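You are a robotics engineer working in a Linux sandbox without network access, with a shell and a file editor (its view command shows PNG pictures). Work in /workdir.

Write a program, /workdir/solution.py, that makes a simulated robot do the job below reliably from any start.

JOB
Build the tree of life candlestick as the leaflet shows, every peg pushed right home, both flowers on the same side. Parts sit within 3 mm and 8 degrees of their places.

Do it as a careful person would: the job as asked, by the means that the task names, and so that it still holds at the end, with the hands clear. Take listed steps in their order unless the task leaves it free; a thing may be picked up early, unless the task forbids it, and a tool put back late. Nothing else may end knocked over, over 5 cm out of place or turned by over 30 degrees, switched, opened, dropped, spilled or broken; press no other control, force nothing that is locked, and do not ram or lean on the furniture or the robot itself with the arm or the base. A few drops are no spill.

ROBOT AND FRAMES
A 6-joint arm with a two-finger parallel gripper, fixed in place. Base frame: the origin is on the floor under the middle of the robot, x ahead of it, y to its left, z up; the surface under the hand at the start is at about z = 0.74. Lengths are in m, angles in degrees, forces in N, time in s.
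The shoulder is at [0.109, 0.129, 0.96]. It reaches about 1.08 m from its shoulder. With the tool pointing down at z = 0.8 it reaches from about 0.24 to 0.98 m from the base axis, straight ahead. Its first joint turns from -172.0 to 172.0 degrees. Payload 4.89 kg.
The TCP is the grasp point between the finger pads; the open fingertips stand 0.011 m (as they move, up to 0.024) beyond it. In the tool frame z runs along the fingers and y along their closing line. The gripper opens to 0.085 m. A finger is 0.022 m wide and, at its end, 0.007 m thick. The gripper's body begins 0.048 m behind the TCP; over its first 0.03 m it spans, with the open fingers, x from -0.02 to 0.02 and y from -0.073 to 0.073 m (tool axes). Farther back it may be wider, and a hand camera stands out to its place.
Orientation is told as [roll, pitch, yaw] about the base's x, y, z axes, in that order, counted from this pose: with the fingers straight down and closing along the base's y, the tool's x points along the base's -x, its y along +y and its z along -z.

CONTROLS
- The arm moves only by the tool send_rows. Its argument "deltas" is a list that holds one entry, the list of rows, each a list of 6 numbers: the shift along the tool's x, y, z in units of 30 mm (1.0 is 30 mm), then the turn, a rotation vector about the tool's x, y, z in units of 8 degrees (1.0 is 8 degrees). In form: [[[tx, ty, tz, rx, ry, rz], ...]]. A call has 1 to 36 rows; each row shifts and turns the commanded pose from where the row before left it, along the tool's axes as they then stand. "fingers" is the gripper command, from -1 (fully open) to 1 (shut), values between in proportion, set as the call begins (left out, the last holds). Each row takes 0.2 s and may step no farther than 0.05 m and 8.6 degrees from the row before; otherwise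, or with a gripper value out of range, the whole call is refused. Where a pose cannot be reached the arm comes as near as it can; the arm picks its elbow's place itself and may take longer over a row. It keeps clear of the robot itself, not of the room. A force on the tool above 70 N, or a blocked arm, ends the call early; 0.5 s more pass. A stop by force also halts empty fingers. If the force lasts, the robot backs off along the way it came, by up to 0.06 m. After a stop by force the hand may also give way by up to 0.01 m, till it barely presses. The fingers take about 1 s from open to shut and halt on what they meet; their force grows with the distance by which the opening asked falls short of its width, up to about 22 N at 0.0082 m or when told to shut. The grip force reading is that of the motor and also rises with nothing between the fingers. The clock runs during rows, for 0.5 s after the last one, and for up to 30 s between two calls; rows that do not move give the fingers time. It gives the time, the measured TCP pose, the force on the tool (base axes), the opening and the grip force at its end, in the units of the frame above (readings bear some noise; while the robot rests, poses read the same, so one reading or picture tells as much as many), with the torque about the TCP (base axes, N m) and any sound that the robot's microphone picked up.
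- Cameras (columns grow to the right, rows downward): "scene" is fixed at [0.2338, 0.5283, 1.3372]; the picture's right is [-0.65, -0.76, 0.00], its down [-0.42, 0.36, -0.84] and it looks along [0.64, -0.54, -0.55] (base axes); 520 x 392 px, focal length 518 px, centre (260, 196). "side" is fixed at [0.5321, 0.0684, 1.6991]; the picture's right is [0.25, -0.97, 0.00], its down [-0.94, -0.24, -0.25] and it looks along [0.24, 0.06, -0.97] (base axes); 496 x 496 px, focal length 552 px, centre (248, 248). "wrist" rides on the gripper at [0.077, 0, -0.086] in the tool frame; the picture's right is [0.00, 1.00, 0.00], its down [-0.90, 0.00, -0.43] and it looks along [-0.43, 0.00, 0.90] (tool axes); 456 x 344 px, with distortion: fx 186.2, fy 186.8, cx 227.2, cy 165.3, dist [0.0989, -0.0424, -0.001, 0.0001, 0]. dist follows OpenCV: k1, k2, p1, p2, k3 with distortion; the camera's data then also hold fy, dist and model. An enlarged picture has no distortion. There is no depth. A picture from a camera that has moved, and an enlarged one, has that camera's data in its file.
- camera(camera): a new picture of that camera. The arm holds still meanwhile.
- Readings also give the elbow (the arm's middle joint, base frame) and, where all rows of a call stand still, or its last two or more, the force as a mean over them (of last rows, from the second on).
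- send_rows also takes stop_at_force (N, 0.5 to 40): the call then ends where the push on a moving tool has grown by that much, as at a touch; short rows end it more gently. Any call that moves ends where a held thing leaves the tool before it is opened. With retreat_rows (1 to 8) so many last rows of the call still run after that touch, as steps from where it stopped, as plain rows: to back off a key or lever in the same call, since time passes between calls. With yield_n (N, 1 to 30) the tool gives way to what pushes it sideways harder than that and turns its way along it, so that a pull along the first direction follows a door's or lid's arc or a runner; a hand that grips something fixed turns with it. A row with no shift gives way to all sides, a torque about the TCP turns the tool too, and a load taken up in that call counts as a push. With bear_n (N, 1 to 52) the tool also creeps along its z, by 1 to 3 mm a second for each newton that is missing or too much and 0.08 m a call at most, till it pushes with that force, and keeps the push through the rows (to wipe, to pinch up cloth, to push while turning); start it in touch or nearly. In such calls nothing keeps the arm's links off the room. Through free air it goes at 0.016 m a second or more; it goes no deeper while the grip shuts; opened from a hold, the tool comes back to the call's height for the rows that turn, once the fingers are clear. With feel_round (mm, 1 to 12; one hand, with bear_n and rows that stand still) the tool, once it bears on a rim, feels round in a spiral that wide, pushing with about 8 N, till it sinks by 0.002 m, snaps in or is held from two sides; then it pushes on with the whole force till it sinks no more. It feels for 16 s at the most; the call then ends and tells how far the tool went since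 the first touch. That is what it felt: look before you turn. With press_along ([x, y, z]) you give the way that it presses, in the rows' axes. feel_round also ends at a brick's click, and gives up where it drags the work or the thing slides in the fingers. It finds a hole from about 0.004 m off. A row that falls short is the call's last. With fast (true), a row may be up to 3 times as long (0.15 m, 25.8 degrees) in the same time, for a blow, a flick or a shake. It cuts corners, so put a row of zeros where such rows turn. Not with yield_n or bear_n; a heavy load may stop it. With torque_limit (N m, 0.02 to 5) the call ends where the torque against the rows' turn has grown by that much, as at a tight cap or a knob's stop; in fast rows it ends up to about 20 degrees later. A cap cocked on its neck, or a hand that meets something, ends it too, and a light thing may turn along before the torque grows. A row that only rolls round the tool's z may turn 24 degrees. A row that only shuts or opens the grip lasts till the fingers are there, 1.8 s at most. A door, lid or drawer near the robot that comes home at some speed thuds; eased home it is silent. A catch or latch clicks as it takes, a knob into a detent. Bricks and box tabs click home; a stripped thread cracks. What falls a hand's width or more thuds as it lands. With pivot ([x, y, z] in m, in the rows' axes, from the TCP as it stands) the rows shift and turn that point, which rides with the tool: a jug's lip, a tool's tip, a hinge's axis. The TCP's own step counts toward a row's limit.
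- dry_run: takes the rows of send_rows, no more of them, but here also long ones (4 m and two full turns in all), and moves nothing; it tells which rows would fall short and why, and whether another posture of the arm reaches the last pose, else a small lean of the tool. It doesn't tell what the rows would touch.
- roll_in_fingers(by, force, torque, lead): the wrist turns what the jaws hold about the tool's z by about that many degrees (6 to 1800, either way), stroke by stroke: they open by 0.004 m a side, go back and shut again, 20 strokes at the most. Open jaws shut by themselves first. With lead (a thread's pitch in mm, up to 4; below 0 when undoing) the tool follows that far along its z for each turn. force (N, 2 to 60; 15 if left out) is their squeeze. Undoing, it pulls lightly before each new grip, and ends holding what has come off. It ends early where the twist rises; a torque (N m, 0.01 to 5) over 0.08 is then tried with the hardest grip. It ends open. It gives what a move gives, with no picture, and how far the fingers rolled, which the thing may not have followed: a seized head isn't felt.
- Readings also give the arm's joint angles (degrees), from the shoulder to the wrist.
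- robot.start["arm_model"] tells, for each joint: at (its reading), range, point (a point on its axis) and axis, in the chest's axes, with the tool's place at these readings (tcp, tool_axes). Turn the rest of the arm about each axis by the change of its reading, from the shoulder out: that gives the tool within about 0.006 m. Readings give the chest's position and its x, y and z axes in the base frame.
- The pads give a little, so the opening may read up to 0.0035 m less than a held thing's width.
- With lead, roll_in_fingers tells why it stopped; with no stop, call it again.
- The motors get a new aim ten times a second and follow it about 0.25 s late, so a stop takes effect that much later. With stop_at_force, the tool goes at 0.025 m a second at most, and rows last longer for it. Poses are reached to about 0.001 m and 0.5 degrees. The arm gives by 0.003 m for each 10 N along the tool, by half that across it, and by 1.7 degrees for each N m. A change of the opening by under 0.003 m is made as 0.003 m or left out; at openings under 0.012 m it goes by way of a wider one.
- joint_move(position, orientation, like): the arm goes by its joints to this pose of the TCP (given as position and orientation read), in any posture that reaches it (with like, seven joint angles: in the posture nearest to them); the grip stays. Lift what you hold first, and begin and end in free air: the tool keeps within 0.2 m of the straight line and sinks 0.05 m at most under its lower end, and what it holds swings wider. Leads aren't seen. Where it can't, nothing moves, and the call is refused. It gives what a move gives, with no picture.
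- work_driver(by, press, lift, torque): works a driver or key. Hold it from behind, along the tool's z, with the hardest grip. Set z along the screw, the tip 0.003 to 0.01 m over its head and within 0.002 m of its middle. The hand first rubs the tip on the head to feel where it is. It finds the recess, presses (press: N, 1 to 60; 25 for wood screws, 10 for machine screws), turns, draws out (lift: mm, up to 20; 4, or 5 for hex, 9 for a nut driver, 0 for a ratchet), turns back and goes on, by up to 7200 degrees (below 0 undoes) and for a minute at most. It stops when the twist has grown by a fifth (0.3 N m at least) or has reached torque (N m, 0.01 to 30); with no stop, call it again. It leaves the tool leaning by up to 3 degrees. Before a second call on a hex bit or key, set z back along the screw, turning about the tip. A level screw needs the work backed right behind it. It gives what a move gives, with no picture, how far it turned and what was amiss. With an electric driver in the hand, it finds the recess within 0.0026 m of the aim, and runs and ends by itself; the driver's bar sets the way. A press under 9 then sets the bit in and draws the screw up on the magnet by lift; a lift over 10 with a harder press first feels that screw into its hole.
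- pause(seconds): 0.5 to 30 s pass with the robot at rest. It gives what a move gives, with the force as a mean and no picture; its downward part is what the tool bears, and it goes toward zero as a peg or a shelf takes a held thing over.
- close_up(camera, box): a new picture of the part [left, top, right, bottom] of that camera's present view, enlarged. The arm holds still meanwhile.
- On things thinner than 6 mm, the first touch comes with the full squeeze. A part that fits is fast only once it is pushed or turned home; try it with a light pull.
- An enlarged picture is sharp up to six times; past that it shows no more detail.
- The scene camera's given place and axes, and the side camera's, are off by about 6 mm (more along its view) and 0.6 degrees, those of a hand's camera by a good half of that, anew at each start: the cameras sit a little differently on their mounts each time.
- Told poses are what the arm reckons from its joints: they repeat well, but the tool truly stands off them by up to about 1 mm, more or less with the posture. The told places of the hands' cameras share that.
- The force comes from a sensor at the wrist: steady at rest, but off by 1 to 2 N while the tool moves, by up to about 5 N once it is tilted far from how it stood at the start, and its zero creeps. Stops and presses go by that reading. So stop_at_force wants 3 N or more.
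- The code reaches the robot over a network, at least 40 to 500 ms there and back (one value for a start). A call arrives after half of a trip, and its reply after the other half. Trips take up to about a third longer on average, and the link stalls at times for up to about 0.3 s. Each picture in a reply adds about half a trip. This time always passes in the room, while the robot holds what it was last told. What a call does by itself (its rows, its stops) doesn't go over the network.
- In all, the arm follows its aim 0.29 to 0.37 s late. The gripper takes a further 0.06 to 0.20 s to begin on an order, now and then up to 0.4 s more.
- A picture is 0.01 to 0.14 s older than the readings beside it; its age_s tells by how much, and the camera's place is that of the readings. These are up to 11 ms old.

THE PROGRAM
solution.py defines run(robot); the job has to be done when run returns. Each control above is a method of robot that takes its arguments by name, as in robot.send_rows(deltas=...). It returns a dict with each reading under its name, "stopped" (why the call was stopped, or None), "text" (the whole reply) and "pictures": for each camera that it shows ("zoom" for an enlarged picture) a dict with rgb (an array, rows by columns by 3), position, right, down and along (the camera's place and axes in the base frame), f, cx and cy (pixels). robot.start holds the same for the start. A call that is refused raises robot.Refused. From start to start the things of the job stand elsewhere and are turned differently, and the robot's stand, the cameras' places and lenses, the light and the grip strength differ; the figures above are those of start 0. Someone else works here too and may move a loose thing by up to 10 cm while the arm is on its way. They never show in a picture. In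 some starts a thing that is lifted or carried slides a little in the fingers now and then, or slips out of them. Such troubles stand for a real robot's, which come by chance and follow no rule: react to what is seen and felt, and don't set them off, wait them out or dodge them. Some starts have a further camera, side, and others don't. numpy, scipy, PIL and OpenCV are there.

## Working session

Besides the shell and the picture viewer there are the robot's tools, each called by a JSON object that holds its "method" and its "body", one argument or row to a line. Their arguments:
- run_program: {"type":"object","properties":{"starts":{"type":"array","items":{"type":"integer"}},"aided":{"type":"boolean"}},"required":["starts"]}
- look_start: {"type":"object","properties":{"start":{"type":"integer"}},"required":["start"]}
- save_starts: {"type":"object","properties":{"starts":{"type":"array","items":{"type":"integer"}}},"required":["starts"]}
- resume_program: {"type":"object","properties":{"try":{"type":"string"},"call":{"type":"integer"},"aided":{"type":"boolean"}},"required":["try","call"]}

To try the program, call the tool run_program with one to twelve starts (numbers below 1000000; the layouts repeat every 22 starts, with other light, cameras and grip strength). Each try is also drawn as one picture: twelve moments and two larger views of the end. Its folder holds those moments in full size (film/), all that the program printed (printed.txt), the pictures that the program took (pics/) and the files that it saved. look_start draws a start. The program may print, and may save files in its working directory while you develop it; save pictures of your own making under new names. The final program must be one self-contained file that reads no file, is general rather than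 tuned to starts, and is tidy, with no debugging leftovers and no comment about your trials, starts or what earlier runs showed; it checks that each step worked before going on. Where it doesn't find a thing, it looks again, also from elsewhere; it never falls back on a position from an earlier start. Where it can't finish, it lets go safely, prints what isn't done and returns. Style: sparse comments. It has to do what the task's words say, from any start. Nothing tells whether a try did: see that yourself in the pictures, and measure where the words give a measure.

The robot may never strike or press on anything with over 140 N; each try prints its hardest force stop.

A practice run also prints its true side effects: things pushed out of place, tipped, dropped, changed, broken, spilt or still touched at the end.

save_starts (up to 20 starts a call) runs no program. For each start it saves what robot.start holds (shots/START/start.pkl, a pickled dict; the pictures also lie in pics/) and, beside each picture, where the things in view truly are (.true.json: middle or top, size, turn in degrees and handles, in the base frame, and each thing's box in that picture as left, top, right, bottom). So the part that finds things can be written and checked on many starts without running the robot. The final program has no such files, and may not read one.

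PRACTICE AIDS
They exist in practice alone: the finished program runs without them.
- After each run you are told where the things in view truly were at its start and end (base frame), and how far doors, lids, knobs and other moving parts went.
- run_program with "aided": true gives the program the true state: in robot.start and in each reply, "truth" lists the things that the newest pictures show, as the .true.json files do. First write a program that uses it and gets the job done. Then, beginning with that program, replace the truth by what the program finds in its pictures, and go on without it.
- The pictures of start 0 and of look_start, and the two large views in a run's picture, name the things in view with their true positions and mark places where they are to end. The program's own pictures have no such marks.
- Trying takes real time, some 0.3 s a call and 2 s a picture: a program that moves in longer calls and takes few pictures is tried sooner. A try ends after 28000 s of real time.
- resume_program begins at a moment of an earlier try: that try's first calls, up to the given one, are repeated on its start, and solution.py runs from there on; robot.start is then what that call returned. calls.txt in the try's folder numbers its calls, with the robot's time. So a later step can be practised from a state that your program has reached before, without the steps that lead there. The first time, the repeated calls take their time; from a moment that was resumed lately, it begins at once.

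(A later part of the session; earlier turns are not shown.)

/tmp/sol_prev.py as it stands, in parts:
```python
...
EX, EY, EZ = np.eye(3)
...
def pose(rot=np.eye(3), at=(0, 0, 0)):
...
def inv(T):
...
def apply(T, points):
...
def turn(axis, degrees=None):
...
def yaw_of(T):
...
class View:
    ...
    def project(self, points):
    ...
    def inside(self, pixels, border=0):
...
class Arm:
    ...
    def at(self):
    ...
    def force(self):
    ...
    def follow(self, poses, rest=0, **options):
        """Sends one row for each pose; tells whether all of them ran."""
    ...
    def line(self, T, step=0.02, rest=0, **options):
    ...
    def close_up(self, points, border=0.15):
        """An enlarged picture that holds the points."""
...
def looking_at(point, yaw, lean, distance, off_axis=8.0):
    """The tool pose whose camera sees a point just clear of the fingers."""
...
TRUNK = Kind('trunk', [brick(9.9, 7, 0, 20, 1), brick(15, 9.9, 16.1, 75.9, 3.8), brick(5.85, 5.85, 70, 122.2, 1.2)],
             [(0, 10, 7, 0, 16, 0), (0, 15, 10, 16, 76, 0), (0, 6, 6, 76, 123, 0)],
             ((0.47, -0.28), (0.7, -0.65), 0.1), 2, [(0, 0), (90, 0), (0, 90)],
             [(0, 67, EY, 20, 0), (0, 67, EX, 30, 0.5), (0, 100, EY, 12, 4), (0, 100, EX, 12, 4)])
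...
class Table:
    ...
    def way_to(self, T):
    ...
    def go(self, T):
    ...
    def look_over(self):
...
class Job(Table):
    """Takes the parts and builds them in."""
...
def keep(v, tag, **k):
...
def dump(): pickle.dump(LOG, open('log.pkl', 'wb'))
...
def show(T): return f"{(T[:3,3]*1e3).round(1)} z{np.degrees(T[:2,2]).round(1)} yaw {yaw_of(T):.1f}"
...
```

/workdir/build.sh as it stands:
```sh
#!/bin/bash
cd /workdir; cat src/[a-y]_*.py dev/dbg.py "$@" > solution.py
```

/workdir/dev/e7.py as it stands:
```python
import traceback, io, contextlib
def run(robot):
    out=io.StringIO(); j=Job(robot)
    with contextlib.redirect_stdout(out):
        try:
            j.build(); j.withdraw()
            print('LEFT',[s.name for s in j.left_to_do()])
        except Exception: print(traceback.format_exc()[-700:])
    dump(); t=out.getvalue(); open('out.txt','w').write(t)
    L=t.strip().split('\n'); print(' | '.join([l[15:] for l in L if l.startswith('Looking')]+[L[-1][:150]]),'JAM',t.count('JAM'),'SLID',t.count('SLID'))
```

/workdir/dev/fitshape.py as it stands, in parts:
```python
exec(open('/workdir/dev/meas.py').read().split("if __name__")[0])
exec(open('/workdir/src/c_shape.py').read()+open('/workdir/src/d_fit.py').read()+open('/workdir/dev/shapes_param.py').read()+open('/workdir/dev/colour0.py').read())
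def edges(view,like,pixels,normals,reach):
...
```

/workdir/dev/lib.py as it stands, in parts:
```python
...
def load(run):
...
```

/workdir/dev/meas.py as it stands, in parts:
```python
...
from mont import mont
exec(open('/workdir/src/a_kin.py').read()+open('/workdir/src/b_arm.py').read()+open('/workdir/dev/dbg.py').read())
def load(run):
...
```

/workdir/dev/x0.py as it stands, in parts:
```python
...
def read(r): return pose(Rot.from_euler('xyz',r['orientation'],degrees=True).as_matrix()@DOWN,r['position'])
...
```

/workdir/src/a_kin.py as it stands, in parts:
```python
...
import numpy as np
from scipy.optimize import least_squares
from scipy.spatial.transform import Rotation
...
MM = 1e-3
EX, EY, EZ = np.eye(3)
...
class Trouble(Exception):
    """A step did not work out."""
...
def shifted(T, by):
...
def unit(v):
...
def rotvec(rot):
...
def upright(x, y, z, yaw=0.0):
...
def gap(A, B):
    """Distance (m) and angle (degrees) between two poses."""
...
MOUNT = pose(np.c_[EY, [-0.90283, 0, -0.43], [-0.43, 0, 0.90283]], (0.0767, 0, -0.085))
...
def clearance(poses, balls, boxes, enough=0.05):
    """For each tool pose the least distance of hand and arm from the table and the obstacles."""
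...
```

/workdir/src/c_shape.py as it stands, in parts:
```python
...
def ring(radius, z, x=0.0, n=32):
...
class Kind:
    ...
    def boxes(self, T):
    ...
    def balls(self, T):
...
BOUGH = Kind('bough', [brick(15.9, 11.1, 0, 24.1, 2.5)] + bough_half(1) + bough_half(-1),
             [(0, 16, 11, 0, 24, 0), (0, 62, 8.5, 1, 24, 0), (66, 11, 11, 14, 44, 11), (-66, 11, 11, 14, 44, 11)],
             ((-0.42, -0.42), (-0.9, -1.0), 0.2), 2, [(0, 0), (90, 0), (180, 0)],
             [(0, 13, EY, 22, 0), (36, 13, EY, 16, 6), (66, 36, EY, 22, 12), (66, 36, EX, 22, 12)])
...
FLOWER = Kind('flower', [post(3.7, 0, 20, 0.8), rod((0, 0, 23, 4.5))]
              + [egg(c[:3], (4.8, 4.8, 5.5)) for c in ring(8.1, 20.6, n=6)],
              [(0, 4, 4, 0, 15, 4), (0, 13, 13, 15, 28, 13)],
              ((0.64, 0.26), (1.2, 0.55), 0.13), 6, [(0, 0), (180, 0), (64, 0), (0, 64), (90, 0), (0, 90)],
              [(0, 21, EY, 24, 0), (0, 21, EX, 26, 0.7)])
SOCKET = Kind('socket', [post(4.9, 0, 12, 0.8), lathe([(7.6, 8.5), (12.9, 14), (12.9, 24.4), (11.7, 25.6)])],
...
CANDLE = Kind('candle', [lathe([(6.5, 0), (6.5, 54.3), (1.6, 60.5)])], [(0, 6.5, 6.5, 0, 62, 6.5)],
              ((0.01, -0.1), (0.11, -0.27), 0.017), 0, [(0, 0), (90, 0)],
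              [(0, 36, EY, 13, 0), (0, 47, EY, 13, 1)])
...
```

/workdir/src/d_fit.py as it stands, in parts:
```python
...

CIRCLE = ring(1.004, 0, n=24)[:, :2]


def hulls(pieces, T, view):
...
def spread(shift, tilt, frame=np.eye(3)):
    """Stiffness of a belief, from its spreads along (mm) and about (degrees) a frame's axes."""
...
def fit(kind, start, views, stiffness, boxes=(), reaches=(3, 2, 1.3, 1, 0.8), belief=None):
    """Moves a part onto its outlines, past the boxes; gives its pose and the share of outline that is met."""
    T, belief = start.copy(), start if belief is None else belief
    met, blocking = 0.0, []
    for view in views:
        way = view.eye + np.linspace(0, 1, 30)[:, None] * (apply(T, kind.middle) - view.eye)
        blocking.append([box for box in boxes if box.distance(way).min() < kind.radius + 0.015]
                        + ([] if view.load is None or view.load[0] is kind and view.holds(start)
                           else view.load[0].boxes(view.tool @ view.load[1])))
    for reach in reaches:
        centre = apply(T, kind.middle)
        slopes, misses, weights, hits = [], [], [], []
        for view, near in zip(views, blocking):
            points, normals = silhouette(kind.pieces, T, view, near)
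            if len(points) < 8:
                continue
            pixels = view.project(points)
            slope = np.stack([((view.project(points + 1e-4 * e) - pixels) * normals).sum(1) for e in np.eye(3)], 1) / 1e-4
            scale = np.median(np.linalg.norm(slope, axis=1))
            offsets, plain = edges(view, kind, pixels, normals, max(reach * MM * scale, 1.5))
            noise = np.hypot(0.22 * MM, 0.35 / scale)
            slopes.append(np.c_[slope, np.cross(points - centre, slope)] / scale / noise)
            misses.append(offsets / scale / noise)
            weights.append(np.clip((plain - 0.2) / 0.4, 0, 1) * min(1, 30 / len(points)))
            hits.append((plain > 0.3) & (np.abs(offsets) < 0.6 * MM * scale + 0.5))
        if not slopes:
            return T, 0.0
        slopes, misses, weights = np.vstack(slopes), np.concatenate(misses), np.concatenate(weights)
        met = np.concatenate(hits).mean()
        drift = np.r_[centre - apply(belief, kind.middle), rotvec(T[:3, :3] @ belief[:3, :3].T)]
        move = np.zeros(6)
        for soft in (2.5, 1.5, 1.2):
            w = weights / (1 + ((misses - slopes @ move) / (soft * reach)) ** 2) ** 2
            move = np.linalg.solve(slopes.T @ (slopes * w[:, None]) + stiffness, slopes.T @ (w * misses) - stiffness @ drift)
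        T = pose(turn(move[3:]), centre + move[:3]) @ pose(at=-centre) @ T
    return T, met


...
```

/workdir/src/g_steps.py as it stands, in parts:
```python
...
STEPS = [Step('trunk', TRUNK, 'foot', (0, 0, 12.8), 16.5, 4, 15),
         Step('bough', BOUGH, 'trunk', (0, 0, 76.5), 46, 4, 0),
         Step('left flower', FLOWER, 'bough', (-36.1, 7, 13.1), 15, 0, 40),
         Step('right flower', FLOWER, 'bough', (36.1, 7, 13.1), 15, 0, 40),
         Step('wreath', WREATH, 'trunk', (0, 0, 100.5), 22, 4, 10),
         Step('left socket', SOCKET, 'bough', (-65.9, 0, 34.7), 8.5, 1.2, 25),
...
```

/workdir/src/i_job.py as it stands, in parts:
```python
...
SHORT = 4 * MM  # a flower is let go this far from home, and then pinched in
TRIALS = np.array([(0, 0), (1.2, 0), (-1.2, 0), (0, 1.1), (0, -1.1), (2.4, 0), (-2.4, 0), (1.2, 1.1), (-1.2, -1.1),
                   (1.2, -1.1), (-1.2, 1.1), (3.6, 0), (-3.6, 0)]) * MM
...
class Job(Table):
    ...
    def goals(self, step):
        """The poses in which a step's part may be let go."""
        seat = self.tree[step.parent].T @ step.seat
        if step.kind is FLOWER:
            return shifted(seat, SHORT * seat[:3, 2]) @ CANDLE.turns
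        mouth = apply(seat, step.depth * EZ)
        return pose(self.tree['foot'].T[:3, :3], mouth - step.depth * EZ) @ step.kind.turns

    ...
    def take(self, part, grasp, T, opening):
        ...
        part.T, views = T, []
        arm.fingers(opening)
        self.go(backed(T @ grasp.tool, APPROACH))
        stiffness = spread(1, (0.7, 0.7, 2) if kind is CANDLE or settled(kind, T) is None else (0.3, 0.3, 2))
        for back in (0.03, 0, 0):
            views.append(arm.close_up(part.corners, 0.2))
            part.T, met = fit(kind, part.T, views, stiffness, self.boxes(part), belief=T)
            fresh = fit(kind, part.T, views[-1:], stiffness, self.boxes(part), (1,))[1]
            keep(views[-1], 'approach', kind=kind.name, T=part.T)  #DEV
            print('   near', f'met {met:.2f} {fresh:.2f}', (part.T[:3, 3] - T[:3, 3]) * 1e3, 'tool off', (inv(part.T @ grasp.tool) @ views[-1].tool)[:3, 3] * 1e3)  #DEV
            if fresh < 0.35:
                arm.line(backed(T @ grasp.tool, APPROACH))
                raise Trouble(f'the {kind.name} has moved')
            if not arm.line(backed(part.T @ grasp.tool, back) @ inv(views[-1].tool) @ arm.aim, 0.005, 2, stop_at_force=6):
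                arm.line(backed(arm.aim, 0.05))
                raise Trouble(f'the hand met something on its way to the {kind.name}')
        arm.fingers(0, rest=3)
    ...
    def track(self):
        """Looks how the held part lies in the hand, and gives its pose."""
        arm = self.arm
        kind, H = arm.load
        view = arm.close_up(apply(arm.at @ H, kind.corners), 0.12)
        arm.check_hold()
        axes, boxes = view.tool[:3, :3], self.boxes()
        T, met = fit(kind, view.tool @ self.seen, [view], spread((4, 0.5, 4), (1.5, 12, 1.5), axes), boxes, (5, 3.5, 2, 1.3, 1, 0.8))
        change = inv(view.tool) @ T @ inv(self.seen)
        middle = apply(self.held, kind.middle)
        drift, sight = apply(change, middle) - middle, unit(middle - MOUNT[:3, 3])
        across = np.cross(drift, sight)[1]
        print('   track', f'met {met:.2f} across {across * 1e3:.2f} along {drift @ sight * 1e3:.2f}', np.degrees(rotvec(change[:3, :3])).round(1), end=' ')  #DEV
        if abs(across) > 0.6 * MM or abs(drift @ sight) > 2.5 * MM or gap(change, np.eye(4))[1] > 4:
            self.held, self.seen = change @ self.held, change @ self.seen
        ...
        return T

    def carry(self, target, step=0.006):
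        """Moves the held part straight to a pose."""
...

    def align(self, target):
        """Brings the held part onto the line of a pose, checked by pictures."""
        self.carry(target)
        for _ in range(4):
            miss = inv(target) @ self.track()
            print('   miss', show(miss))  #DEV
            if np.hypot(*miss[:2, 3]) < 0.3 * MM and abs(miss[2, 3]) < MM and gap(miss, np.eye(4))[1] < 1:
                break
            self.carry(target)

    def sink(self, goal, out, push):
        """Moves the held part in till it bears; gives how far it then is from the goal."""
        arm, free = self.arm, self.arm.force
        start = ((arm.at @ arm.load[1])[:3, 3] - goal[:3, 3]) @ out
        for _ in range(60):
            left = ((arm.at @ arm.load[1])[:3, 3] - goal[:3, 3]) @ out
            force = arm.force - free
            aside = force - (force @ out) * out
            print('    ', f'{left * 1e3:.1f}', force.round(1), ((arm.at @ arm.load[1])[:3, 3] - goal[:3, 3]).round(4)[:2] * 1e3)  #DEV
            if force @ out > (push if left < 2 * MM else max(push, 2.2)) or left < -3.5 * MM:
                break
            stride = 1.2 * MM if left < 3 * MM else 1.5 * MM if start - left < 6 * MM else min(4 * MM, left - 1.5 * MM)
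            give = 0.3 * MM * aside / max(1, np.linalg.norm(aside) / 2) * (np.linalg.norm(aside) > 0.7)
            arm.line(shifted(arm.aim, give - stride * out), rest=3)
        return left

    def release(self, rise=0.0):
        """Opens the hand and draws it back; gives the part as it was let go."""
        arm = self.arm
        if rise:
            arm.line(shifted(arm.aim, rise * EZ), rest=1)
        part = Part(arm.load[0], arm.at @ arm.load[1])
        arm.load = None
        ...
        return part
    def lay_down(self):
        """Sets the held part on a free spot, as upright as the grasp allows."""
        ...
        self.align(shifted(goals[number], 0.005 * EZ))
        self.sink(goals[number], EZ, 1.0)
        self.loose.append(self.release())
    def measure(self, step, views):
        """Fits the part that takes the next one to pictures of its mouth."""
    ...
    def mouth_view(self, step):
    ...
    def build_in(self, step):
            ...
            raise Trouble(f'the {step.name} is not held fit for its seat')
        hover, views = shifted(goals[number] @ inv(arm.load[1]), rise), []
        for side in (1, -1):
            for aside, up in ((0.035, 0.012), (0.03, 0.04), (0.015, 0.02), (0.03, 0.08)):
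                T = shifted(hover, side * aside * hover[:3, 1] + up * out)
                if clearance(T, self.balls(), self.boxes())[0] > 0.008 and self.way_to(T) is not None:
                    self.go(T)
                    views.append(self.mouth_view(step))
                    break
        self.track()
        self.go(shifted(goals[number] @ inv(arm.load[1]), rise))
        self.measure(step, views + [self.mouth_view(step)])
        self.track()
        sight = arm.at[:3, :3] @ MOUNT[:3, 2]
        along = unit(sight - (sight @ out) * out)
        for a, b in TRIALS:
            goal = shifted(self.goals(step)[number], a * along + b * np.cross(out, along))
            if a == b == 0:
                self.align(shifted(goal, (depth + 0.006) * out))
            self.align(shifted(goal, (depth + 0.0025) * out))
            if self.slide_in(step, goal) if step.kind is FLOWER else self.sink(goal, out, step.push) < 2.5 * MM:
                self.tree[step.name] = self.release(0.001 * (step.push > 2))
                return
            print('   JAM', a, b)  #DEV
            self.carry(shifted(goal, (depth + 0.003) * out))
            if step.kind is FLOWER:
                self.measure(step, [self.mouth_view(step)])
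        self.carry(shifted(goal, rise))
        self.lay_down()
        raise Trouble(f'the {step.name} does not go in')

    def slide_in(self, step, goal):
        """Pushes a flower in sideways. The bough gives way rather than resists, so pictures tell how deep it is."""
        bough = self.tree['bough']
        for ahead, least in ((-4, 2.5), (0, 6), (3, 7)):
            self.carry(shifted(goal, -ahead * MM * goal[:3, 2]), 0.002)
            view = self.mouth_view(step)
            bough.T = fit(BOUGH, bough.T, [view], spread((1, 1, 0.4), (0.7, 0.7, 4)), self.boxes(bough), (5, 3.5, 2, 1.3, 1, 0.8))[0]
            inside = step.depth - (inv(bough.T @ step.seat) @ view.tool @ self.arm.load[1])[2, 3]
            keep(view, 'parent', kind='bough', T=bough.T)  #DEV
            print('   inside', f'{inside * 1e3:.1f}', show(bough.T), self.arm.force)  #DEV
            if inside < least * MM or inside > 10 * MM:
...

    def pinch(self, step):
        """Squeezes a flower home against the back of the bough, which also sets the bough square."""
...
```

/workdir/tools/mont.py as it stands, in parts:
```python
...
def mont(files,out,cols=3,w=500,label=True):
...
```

```bash
cd /workdir && cat dev/leaf.py; ls view | head -50; ls runs; sed -n 140,215p runs/017_start8/out.txt | cut -c1-150 | grep -v track
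```

```text
exec(open('/workdir/dev/lib.py').read())
ims=[]
for s in (7,15):
    L=load(f'014_start{s}'); V=[L[k]['v'] for k in (0,2,4)]; balance_white(V); lf=find_leaflet(V)
    ims.append(ortho(V[0],lf@pose(turn(EX,59)),(-215,215),(0,310),0,2))
mont(ims,'view/a.png',2,860)
a.png
b.png
p0_0.png
p0_2.png
p0_4.png
p14_0.png
p14_2.png
p14_4.png
p15_0.png
p15_2.png
p15_4.png
scene.png
side.png
002_start0
003_start15
003_start2
003_start4
003_start5
004_start8
005_start8
006_start8
008_start8
009_start8
010_start8
011_start8
012_start8
013_start8
014_start0
014_start11
014_start12
014_start14
014_start15
014_start17
014_start19
014_start2
014_start5
014_start7
015_start0
015_start1
015_start10
015_start2
015_start3
015_start4
015_start5
015_start6
015_start7
015_start9
016_start8
017_start8
018_start9
019_start9
020_start9
== right flower 517.1
  locate [ 803.8 -189.4  742.4] z[50.9  6.9] yaw 93.5 met 0.89 moved [-1.1694 -0.0633  1.3553]
  grasp [-16.5   0.   34.5] z[53.8  0. ] yaw 180.0 lean 70 open 42 tool [ 828.4 -191.9  771.5] z[ 2.2 19.4] yaw -165.3
   near met 0.87 0.86 [ 0.0101 -0.5155  0.1829] tool off [ -0.0155   1.2317 -71.007 ]
   near met 0.90 0.91 [-0.0622 -0.5594  0.1366] tool off [ -0.4342   0.1077 -29.6423]
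   near met 0.89 0.86 [ 0.1092 -0.4416 -0.2229] tool off [ 0.7612  0.3097 -0.5306]
   grip t=552.6 [ 828.4 -191.9  770.9] aim-at [ 0.6 -1.  -1. ] F [-0.   1.5  0.6] M [-0.23, 0.04, -0.02] w 0.0258 23.9  
   held [ 0.   0.2 -0.4] z[0.  0.5] yaw -0.5  loose [-0.8  0.2 -0.6] z[-0.2  0.5] yaw -0.8
   parent met 0.98 [ 0.5  0.2 -0.6] z[-0.4  0.3] yaw -0.2
   miss [0.3 0.1 1.1] z[-0.3 -0.1] yaw 0.1
   miss [-0.   0.1 -0.5] z[0.4 0.1] yaw 0.1
   miss [ 0.2  0.3 -0.1] z[ 0.1 -0.3] yaw 0.1
   miss [ 0.2 -0.1 -0.2] z[-0.   0.4] yaw 0.2
   inside 5.7 [863.5  37.9 828.7] z[-0.5  0.2] yaw -7.1 [-1.36 -0.26  2.44]
   inside 6.7 [863.3  35.6 828.7] z[-0.1  0.1] yaw 2.0 [-1.78  0.53  1.62]
   inside 6.9 [863.3  37.6 828.6] z[-0.   0.6] yaw 2.5 [-1.83  0.36  2.58]
   JAM 0.0 0.0
   parent met 0.98 [-0.4 -2.4 -0.2] z[-0.3 -0.2] yaw -5.3
   miss [0.  0.4 0.3] z[0.1 0.2] yaw 0.1
   miss [-0.4 -0.3  0.2] z[-0.2 -0.2] yaw 0.0
   miss [0.2 0.2 0.1] z[0.1 0.2] yaw 0.0
   inside 8.3 [863.1  35.1 828.4] z[-0.4  0.4] yaw -4.6 [-1.66 -0.33  2.23]
   inside 12.1 [863.6  35.3 828.5] z[-0.7  0.4] yaw -4.2 [-0.97 -0.73  2.08]
   pinch t=624.0 [899.1  23.7 857.7] aim-at [-0.2 -1.6 -1.7] F [-0.3  0.3  0.4] M [-0.04, -0.01, -0.01] w 0.0469 0.1  
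   pinch t=626.9 [898.9  24.8 857. ] aim-at [-0.1 -2.5 -1.4] F [-0.2  0.2  0.2] M [-0.04, 0.04, -0.01] w 0.0408 0.0  
   pinch t=629.8 [898.9  23.8 857.3] aim-at [ 0.  -2.3 -1.3] F [-0.2  0.4  0.2] M [-0.03, -0.03, -0.01] w 0.0357 0.1  
   pinch t=632.5 [898.9  24.9 857.4] aim-at [ 0.2 -2.2 -1.4] F [-0.3  0.3 -0. ] M [-0.06, -0.04, -0.01] w 0.0326 0.1  
   pinch t=635.1 [899.1  25.9 857.2] aim-at [ 0.3 -1.6 -1.3] F [-0.1  0.4  0.1] M [0.01, 0.02, 0.0] w 0.0296 0.1  
   pinch t=637.2 [898.9  26.9 857.8] aim-at [ 0.5 -2.6 -1.9] F [0.1 1.7 1.6] M [0.11, 0.0, -0.04] w 0.018 24.1  
Looking again: the right flower is not pinched home.
survey ['wreath [683.   71.5 761.7] z[-0.  -0.1] yaw 40.3', 'socket [ 706.7 -222.9  739. ] z[-0.  -0.1] yaw 4.1', 'socket [775.8 149.9 739.7] z[0. 0.]
  check [862.3  34.  739.4] z[-0. -0.] yaw -2.5 
     trunk 0.97 [ 0.3198 -0.1267 -0.4006] 0.8
     bough 0.95 [ 0.3515 -0.6009  0.9542] 2.1
     left flower 0.96 [ 0.8589 -0.9028  2.8753] 3.6
     right flower 0.00 [ 0. -0. -0.] 0.0
  check [862.6  34.5 739. ] z[-0. -0.] yaw -2.5 
     trunk 0.98 [ 0.104   0.0614 -0.4037] 2.3
     bough 0.94 [ 0.0735 -0.527   0.9465] 3.7
     left flower 1.00 [ 0.7898 -0.6895  3.0421] 2.7
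     right flower 0.00 [ 0. -0. -0.] 0.0
Looking again: not home: left flower, right flower.
survey ['wreath [682.8  71.4 761.6] z[0.1 0.1] yaw 40.4', 'socket [ 706.7 -223.   739.1] z[-0. -0.] yaw 11.1', 'socket [775.8 150.1 739.5] z[ 0.1 -0. 
  check [862.6  34.5 739.1] z[-0. -0.] yaw -2.6 
     trunk 0.95 [ 0.102  -1.0492 -0.3405] 1.3
     bough 0.93 [ 0.2204 -0.5927  1.2951] 2.1
== left flower 752.0
   pinch t=766.9 [826.3  25.9 858.3] aim-at [-0.3 -2.5 -1.4] F [-0.2  0.5  0.1] M [-0.03, 0.0, 0.01] w 0.0459 0.1  
   pinch t=769.8 [826.2  25.8 858.4] aim-at [-0.1 -2.1 -1.6] F [-0.3  0.5 -0. ] M [-0.08, -0.05, 0.0] w 0.0401 0.0  
   pinch t=772.5 [826.3  26.7 858.4] aim-at [-0.1 -2.6 -1.8] F [-0.5  0.4 -0. ] M [-0.07, -0.02, 0.0] w 0.036 0.0  
   pinch t=775.1 [826.2  27.  857.6] aim-at [ 0.1 -2.4 -1.2] F [-0.6  0.7  0.2] M [-0.07, -0.11, 0.0] w 0.0326 0.2  
   pinch t=778.0 [827.2  28.8 858.3] aim-at [-0.6 -2.5 -1.3] F [-0.8  0.6  0.1] M [-0.05, -0.09, -0.01] w 0.0299 0.7  
   pinch t=784.4 [827.1  28.8 858.4] aim-at [-0.5 -2.5 -1.4] F [-0.7  1.   0.2] M [-0.08, -0.01, 0.0] w 0.0289 23.6  
  check [862.6  34.3 739.2] z[-0. -0.] yaw -2.4 
     trunk 0.90 [ 0.2429 -0.5838 -0.2879] 0.4
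     bough 0.96 [ 0.4258 -0.298   0.9424] 1.0
     left flower 0.92 [ 0.7393 -0.2512  1.4481] 3.2
== right flower 800.6
Looking again: no flower is found.
survey ['wreath [682.9  71.7 761.8] z[ 0.1 -0.1] yaw 40.3', 'socket [775.8 149.8 740. ] z[0.1 0. ] yaw 7.5', 'socket [ 706.6 -222.9  739.2] z[ 0.  -0.
  check [862.4  34.4 739. ] z[-0.  -0.1] yaw -2.4 
     trunk 0.90 [ 0.2513 -0.4877 -0.2847] 0.3
     bough 0.97 [ 0.491  -0.2612  0.9873] 0.8
     left flower 0.92 [ 0.7218 -0.4444  1.4958] 3.0
== right flower 846.5
Looking again: no flower is found.
survey ['wreath [683.   71.4 761.6] z[0.  0.1] yaw 40.4', 'socket [ 706.8 -222.8  739. ] z[-0. -0.] yaw 22.7', 'socket [775.8 150.  739.8] z[ 0.1 -0. 
```

```bash
cd /workdir && cat > dev/e10.py <<'E'
def run(robot):
    j=Job(robot); j.look_over(); a=j.arm
    S=j.leaflet@pose(turn(EX,59))
    yaw=yaw_of(j.leaflet)+90
    for n,(x,y) in enumerate([(.15,.22),(-.11,.05),(.09,.05)]):
        P=apply(S,[x,y,0])
        T=looking_at(P,yaw,20,.24)
        try: j.go(T)
        except Trouble as t: print(t); continue
        v=a.close_up(P+.05*np.array(list(itertools.product((-1,1),repeat=3)))*.7,0); keep(v,'leaf',S=S,P=P)
        v=a.close_up(P+.02*np.array(list(itertools.product((-1,1),repeat=3)))*.7,0); keep(v,'leaf',S=S,P=P)
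    dump()
E
./build.sh dev/e10.py
```

```text
(no output)
```

{"method": "run_program", "body": {
  "starts": [7],
  "aided": true
}}

```text
start 7: the program ran to its end; ended at 36 s after 37 calls; force stops 0; side effects: none; picture: runs/021_start7/film.png
truly, at the start (base frame, m): candlestick foot middle [0.729, 0.112, 0.755], turned 53.0 degrees; clay trunk middle [0.629, 0.036, 0.802], turned -80.0 degrees; clay bough middle [0.547, 0.194, 0.784], turned 34.0 degrees; clay wreath middle [0.614, 0.17, 0.809], turned 34.0 degrees; clay bird middle [0.624, -0.062, 0.758], turned -98.0 degrees; candle socket middle [0.812, 0.061, 0.753], turned 151.0 degrees; candle middle [0.803, -0.03, 0.78], turned -45.0 degrees; clay flower middle [0.654, -0.234, 0.749], turned 161.0 degrees; candle socket middle [0.678, -0.014, 0.753], turned -133.0 degrees; candle middle [0.84, -0.066, 0.78], turned -45.0 degrees; clay flower middle [0.709, -0.222, 0.754], turned 144.0 degrees; drilled painting block middle [0.771, -0.099, 0.749], turned -45.0 degrees; pegged painting block middle [0.563, 0.169, 0.756], turned -56.0 degrees; incense packet middle [0.336, 0.187, 0.749], turned 41.0 degrees
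truly, at the end (base frame, m): candlestick foot middle [0.729, 0.112, 0.755], turned 53.0 degrees; clay trunk middle [0.629, 0.036, 0.802], turned -80.0 degrees; clay bough middle [0.547, 0.194, 0.784], turned 34.0 degrees; clay wreath middle [0.614, 0.17, 0.809], turned 34.0 degrees; clay bird middle [0.624, -0.062, 0.758], turned -98.0 degrees; candle socket middle [0.812, 0.061, 0.753], turned 151.0 degrees; candle middle [0.803, -0.03, 0.78], turned -45.0 degrees; clay flower middle [0.654, -0.234, 0.749], turned 161.0 degrees; candle socket middle [0.678, -0.014, 0.753], turned -133.0 degrees; candle middle [0.84, -0.066, 0.78], turned -45.0 degrees; clay flower middle [0.709, -0.222, 0.754], turned 144.0 degrees; candlestick leaflet middle [0.824, 0.32, 0.873], turned -46.0 degrees; pegged painting block middle [0.563, 0.169, 0.756], turned -56.0 degrees; drilled painting block middle [0.771, -0.099, 0.749], turned -45.0 degrees; clay ash dish middle [0.41, 0.262, 0.748], turned -45.0 degrees
truly, parts that move: brown mailer right lid wing turns from 90 (shut) to 0 (open) degrees: 0 at the start, 0 to 0 on the way, 0 at the end
```

```bash
cd /workdir && python3 - <<'E'
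exec(open('/workdir/dev/lib.py').read())
L=[l for l in load('021_start7') if l['tag']=='leaf']
mont([cv2.resize(l['v'].rgb,None,fx=2,fy=2,interpolation=cv2.INTER_CUBIC) for l in L],'view/a.png',2,750)
E
```

```text
(no output)
```

View /workdir/view/a.png

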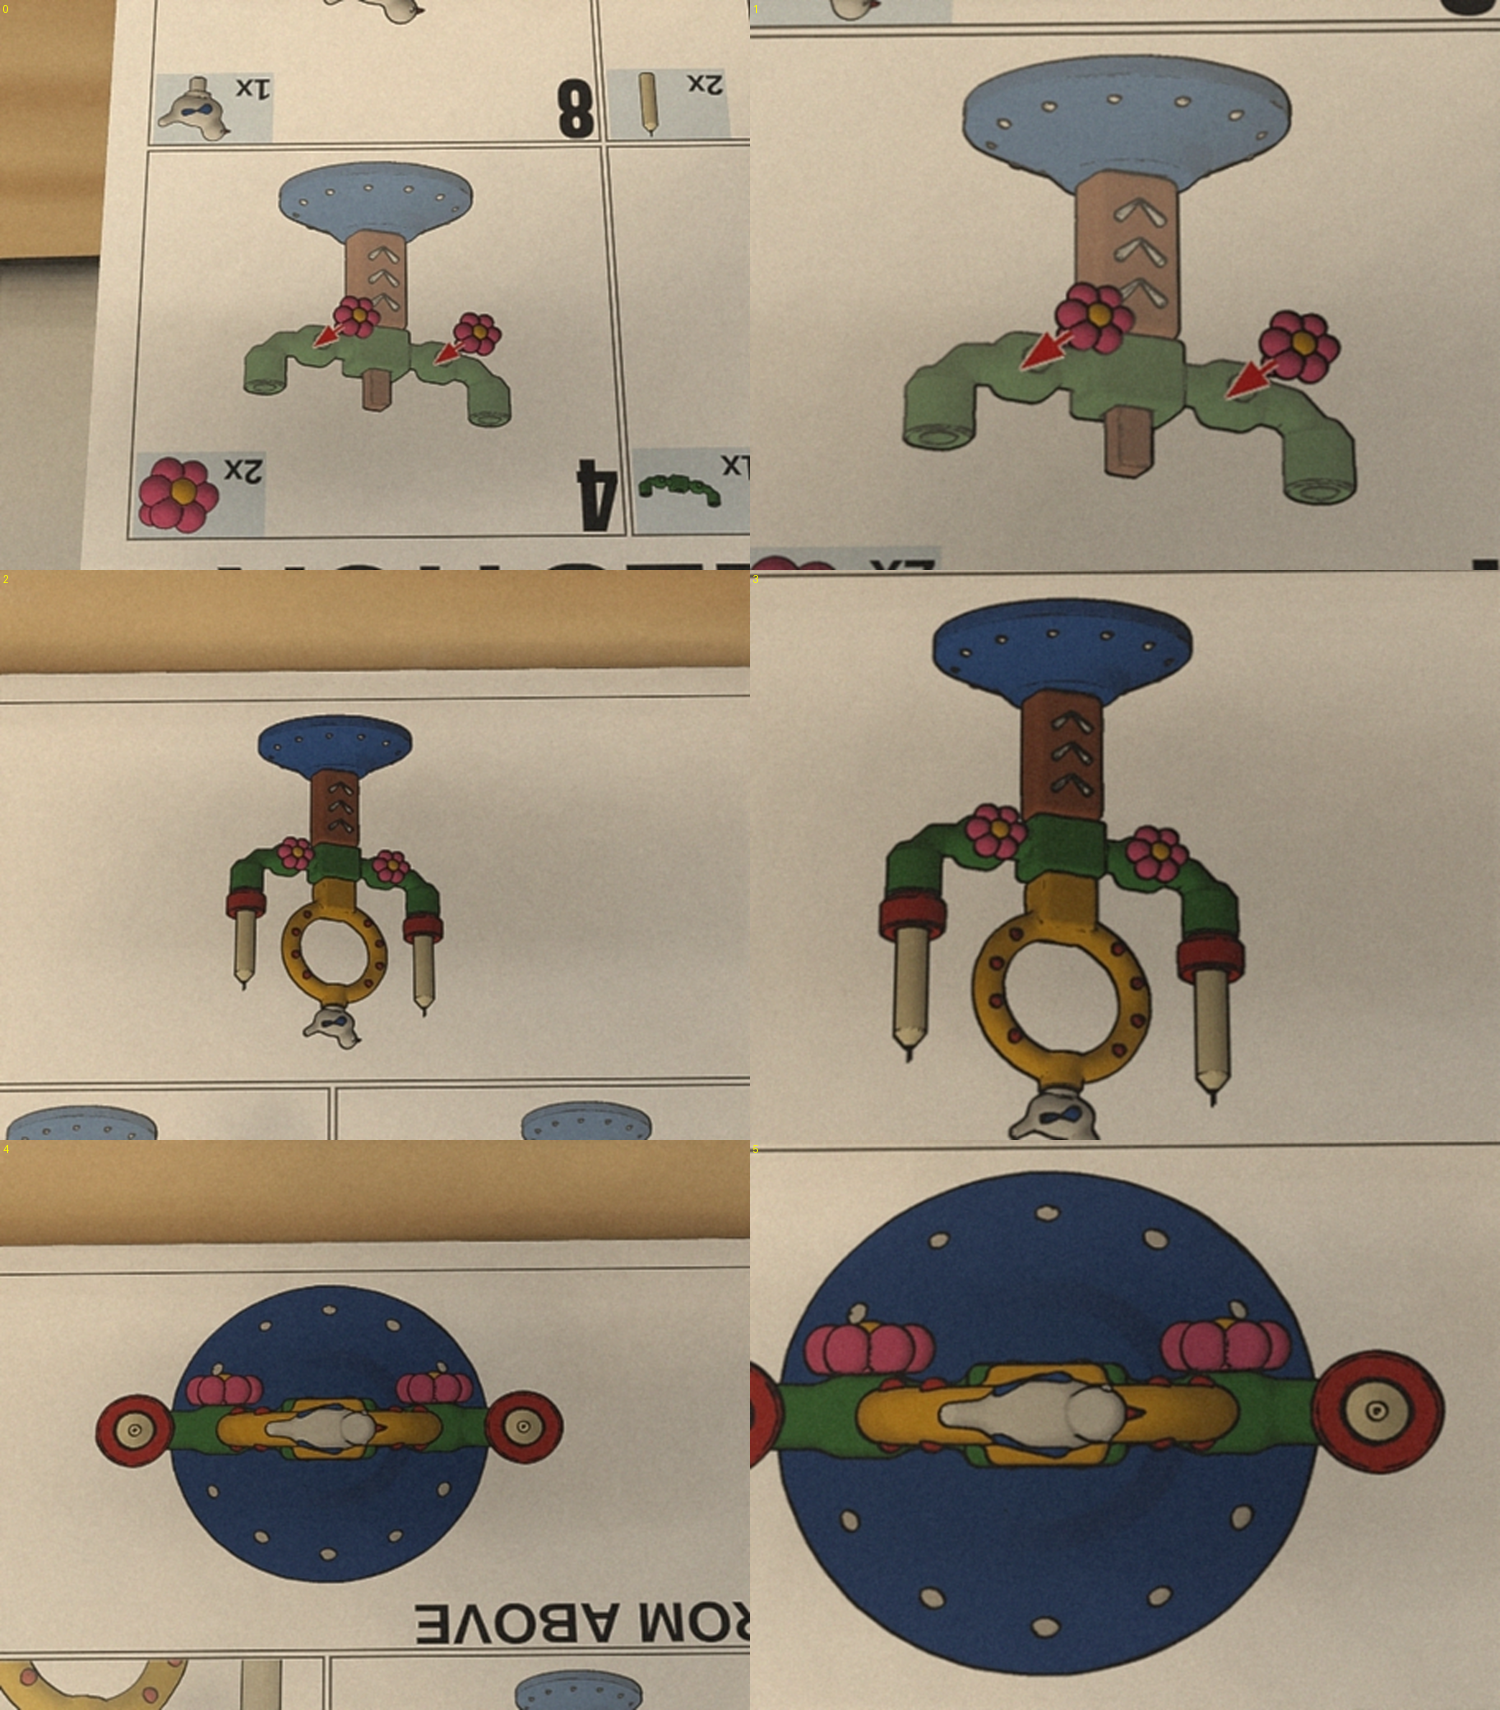

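```bash
cd /workdir && python3 - <<'E'
exec(open('/workdir/dev/lib.py').read())
ims=[]
for run in ('017_start8',):
    L=load(run)
    T=[l['T'] for l in L if l.get('kind')=='trunk' and l['tag']=='locate'][0]
    for i,l in enumerate(L[:30]):
        v=l['v']
        if l['tag'] in('pan','locate','approach') and i<16:
            p=v.project(apply(T,TRUNK.middle)); side=apply(inv(T),v.eye)
            if not v.inside(p,20): continue
            r=int(.08*v.f[0]/np.linalg.norm(side))
            im=cv2.getRectSubPix(v.rgb,(2*r,2*r),tuple(p)); im=cv2.resize(im,(360,360),interpolation=cv2.INTER_CUBIC)
            cv2.putText(im,f'y{side[1]*1e3:.0f} x{side[0]*1e3:.0f}',(5,350),0,.7,(255,255,0),2); ims.append(im)
mont(ims,'view/a.png',4,360)
E
```

```text
(no output)
```

View /workdir/view/a.png

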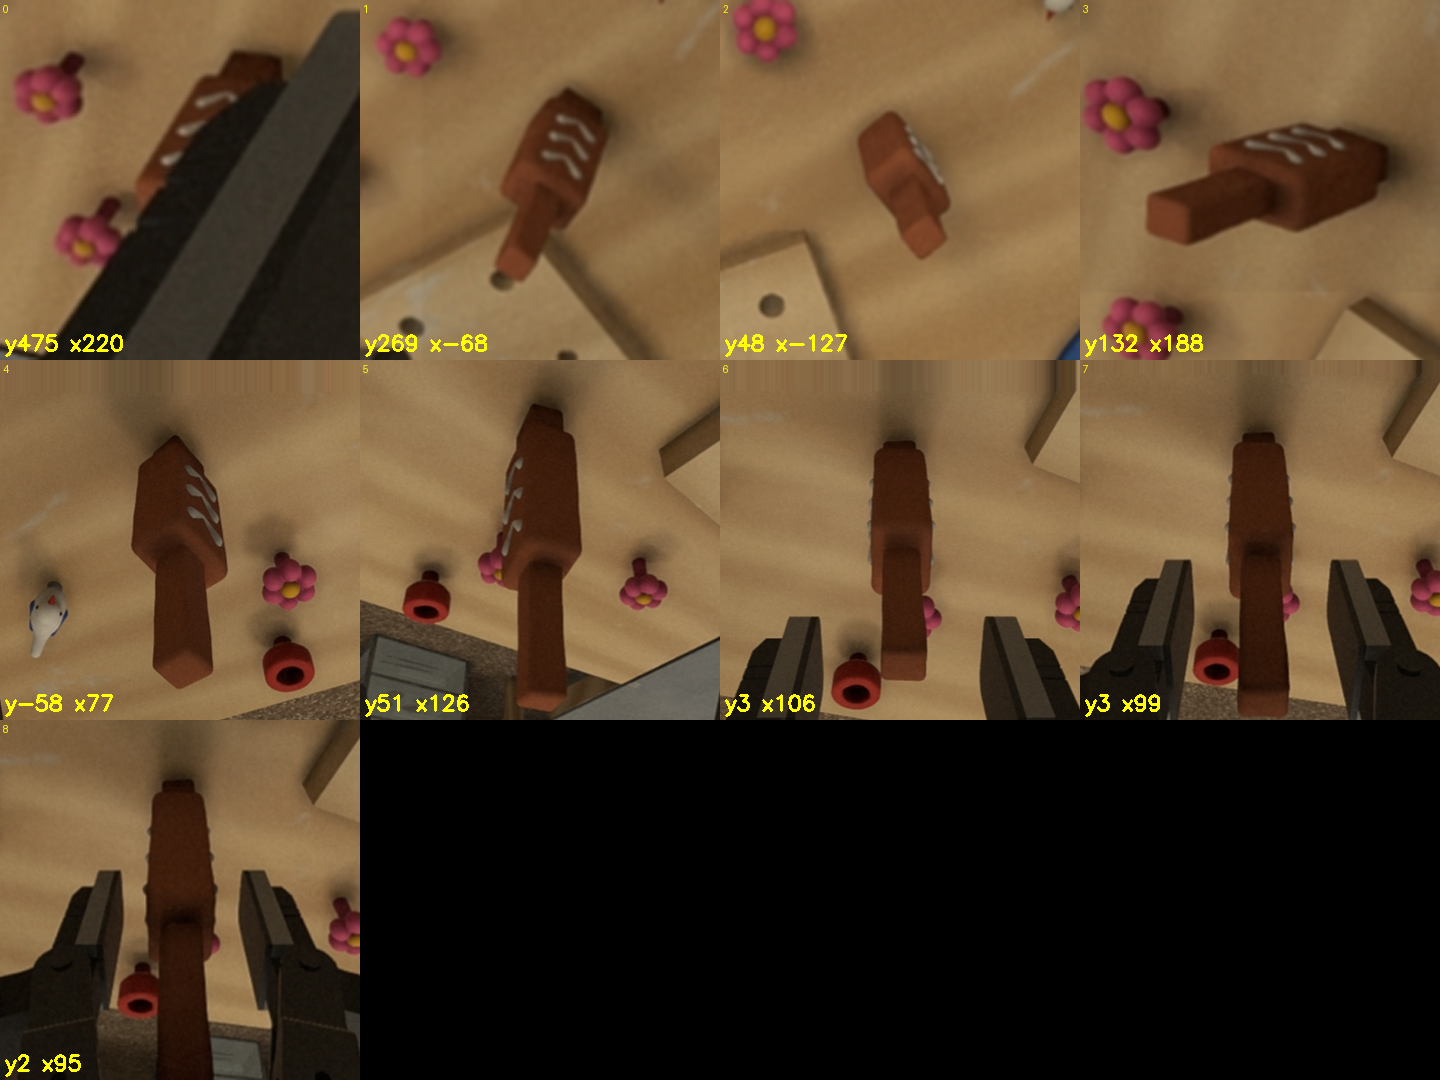

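```bash
cd /workdir && python3 - <<'E'
import re
def sub(f,a,b):
    s=open(f).read(); assert s.count(a)==1,(f,a,s.count(a)); open(f,'w').write(s.replace(a,b))
f='src/d_fit.py'
sub(f,'''    met, blocking = 0.0, []
''','''    met, blocking = 0.0, []
    stiffness = block_diag(stiffness, SWELL ** -2)
''')
sub(f,"slopes.append(np.c_[slope, np.cross(points - centre, slope)] / scale / noise)",
      "slopes.append(np.c_[slope, np.cross(points - centre, slope), np.full(len(slope), scale)] / scale / noise)")
sub(f,"rotvec(T[:3, :3] @ belief[:3, :3].T)]\n        move = np.zeros(6)","rotvec(T[:3, :3] @ belief[:3, :3].T), 0]\n        move = np.zeros(7)")
sub(f,"turn(move[3:])","turn(move[3:6])")
sub(f,"CIRCLE = ring(1.004, 0, n=24)[:, :2]\n","CIRCLE = ring(1.004, 0, n=24)[:, :2]\nSWELL = 0.25 * MM  # by about this much, light and blur may make all of an outline seem wider or narrower\n")
sub('src/a_kin.py',"from scipy.optimize","from scipy.linalg import block_diag\nfrom scipy.optimize")
sub('src/c_shape.py',"[(0, 21, EY, 24, 0), (0, 21, EX, 26, 0.7)])","[(0, 21, EY, 26, 0), (0, 21, EX, 26, 0)])")
f='src/g_steps.py'
sub(f,"(0, 0, 76.5), 46","(0, 0, 77.3), 45")
sub(f,"(-36.1, 7, 13.1), 15","(-36.1, 5.8, 12.9), 14.4"); sub(f,"(36.1, 7, 13.1), 15","(36.1, 5.8, 12.9), 14.4")
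sub(f,"(0, 0, 100.5), 22","(0, 0, 101.3), 21")
f='src/i_job.py'
sub(f,"@ CANDLE.turns","@ FLOWER.turns")
sub(f,'''        T, met = fit(kind, view.tool @ self.seen, [view], spread((4, 0.5, 4), (1.5, 12, 1.5), axes), boxes, (5, 3.5, 2, 1.3, 1, 0.8))
''','''        slope = axes @ turn(EY, np.degrees(np.arctan2(axes[2, 0], axes[2, 2])))
        T, met = fit(kind, view.tool @ self.seen, [view], spread((1.5, 0.5, 4), (1.5, 12, 1.5), slope), boxes, (5, 3.5, 2, 1.3, 1, 0.8))
''')
s=open(f).read()
a=s.index('    def align('); b=s.index('    def release(')
s=s[:a]+'''    def align(self, target):
        """Brings the held part's tip onto the line of a pose. The arm moves in whole millimetres; a slight tilt does the rest."""
        arm, out = self.arm, target[:3, 2]
        self.carry(target)
        for _ in range(3):
            T = self.track()
            miss, lever = target[:3, 3] - T[:3, 3], (T[:3, 3] - arm.at[:3, 3]) @ out
            tilt = np.cross(out, miss) / lever
            print('   miss', show(inv(target) @ T))  #DEV
            if np.linalg.norm(miss) > 1.3 * MM or gap(T, target)[1] > 2 or np.linalg.norm(tilt) > np.radians(1.6):
                self.carry(target)
            elif np.linalg.norm(np.cross(out, miss)) > 0.3 * MM:
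                arm.follow([pose(turn(tilt) @ arm.aim[:3, :3], arm.aim[:3, 3])], rest=2)
            else:
                break

    def sink(self, goal, push):
        """Lowers the held part till it bears; gives how far it then is above the goal."""
        arm, free, start = self.arm, self.arm.force, None
        for _ in range(60):
            left = (arm.at @ arm.load[1])[2, 3] - goal[2, 3]
            start = left if start is None else start
            aside, upward = (arm.force - free) * [1, 1, 0], arm.force[2] - free[2]
            print('    ', f'{left * 1e3:.1f}', (arm.force - free).round(1), ((arm.at @ arm.load[1])[:3, 3] - goal[:3, 3]).round(4)[:2] * 1e3)  #DEV
            if upward > (push if left < 2 * MM else max(push, 2.2)) or left < -2.5 * MM:
                break
            stride = MM if start - left < 6 * MM else np.clip(int(left / MM) - 1, 1, 4) * MM
            give = 0.3 * MM * aside / max(1, np.linalg.norm(aside) / 2) * (np.linalg.norm(aside) > 0.7)
            arm.line(shifted(arm.aim, give - stride * EZ), rest=3)
        return left

'''+s[b:]
s=s.replace("self.sink(goals[number], EZ, 1.0)","self.sink(goals[number], 1.0)")
a=s.index('        hover, views = shifted'); b=s.index('    def pinch(')
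s=s[:a]+'''        hover, views = shifted(goals[number] @ inv(arm.load[1]), rise), []
        for side, back in ((1, 0.045), (-1, 0.012)):
            for aside, more in ((0.035, 0), (0.03, 0.03), (0.015, 0.01), (0.03, 0.07)):
                T = shifted(hover, side * aside * hover[:3, 1] + (back + more) * out)
                if clearance(T, self.balls(), self.boxes())[0] > 0.008 and self.way_to(T) is not None:
                    self.go(T)
                    views.append(self.mouth_view(step))
                    break
        self.track()
        self.go(shifted(goals[number] @ inv(arm.load[1]), rise))
        self.measure(step, views + [self.mouth_view(step)])
        self.track()
        sight = arm.at[:3, :3] @ MOUNT[:3, 2]
        along = unit(sight - (sight @ out) * out)
        self.carry(shifted(self.goals(step)[number], (depth + 0.007) * out))
        self.track()
        for a, b in TRIALS:
            offset = a * along + b * np.cross(out, along)
            goal = shifted(self.goals(step)[number], offset)
            self.align(goal @ pose(at=(depth + 0.0025) * EZ))
            if self.slide_in(step, number, offset) if step.kind is FLOWER else self.sink(goal, step.push) < 2.5 * MM:
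                self.tree[step.name] = self.release(0.001 * (step.push > 2))
                return
            print('   JAM', a, b)  #DEV
            self.carry(self.goals(step)[number] @ pose(at=(depth + 0.004) * EZ))
            self.measure(step, views * (step.kind is not FLOWER) + [self.mouth_view(step)])
        self.carry(shifted(goal, rise))
        self.lay_down()
        raise Trouble(f'the {step.name} does not go in')

    def slide_in(self, step, number, offset):
        """Pushes a flower in sideways. The bough gives way rather than resists, so pictures tell how deep it is."""
        arm, bough = self.arm, self.tree['bough']
        full, inside, stalls = step.depth - SHORT, -0.0025, 0
        while stalls < 2 and inside < full - MM:
            stride = 0.0045 if inside < -MM else 0.003
            goal = self.goals(step)[number]
            self.carry(shifted(goal, offset + max(full - inside - stride, -MM) * goal[:3, 2]), 0.002)
            view = self.mouth_view(step)
            starts = [bough.T @ upright(0, 0, 0, np.degrees(share * stride / step.seat[0, 3])) for share in (0, 0.5, 1)]
            stiffness = spread((1, 2, 0.25), (0.6, 0.6, 4), bough.T[:3, :3])
            T, met = max((fit(BOUGH, T, [view], stiffness, self.boxes(bough)) for T in starts + [bough.T @ pose(at=stride * EY)]),
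                         key=lambda result: result[1])
            keep(view, 'parent', kind='bough', T=T)  #DEV
            if met < 0.5:
                return False
            bough.T = T
            goal = self.goals(step)[number]
            off = (view.tool @ arm.load[1] - goal)[:3, 3]
            before, inside = inside, full - off @ goal[:3, 2]
            stalls += inside < max(before + MM, 1.2 * MM)
            if inside > 2.5 * MM:
                offset = off - (off @ goal[:3, 2]) * goal[:3, 2]
            print('   inside', f'{inside * 1e3:.1f} met {met:.2f}', (goal[:3, :3].T @ off)[:2] * 1e3, show(bough.T), arm.force)  #DEV
        return inside > 6 * MM

'''+s[b:]
open(f,'w').write(s)
E
./build.sh dev/e7.py
```

```text
(no output)
```

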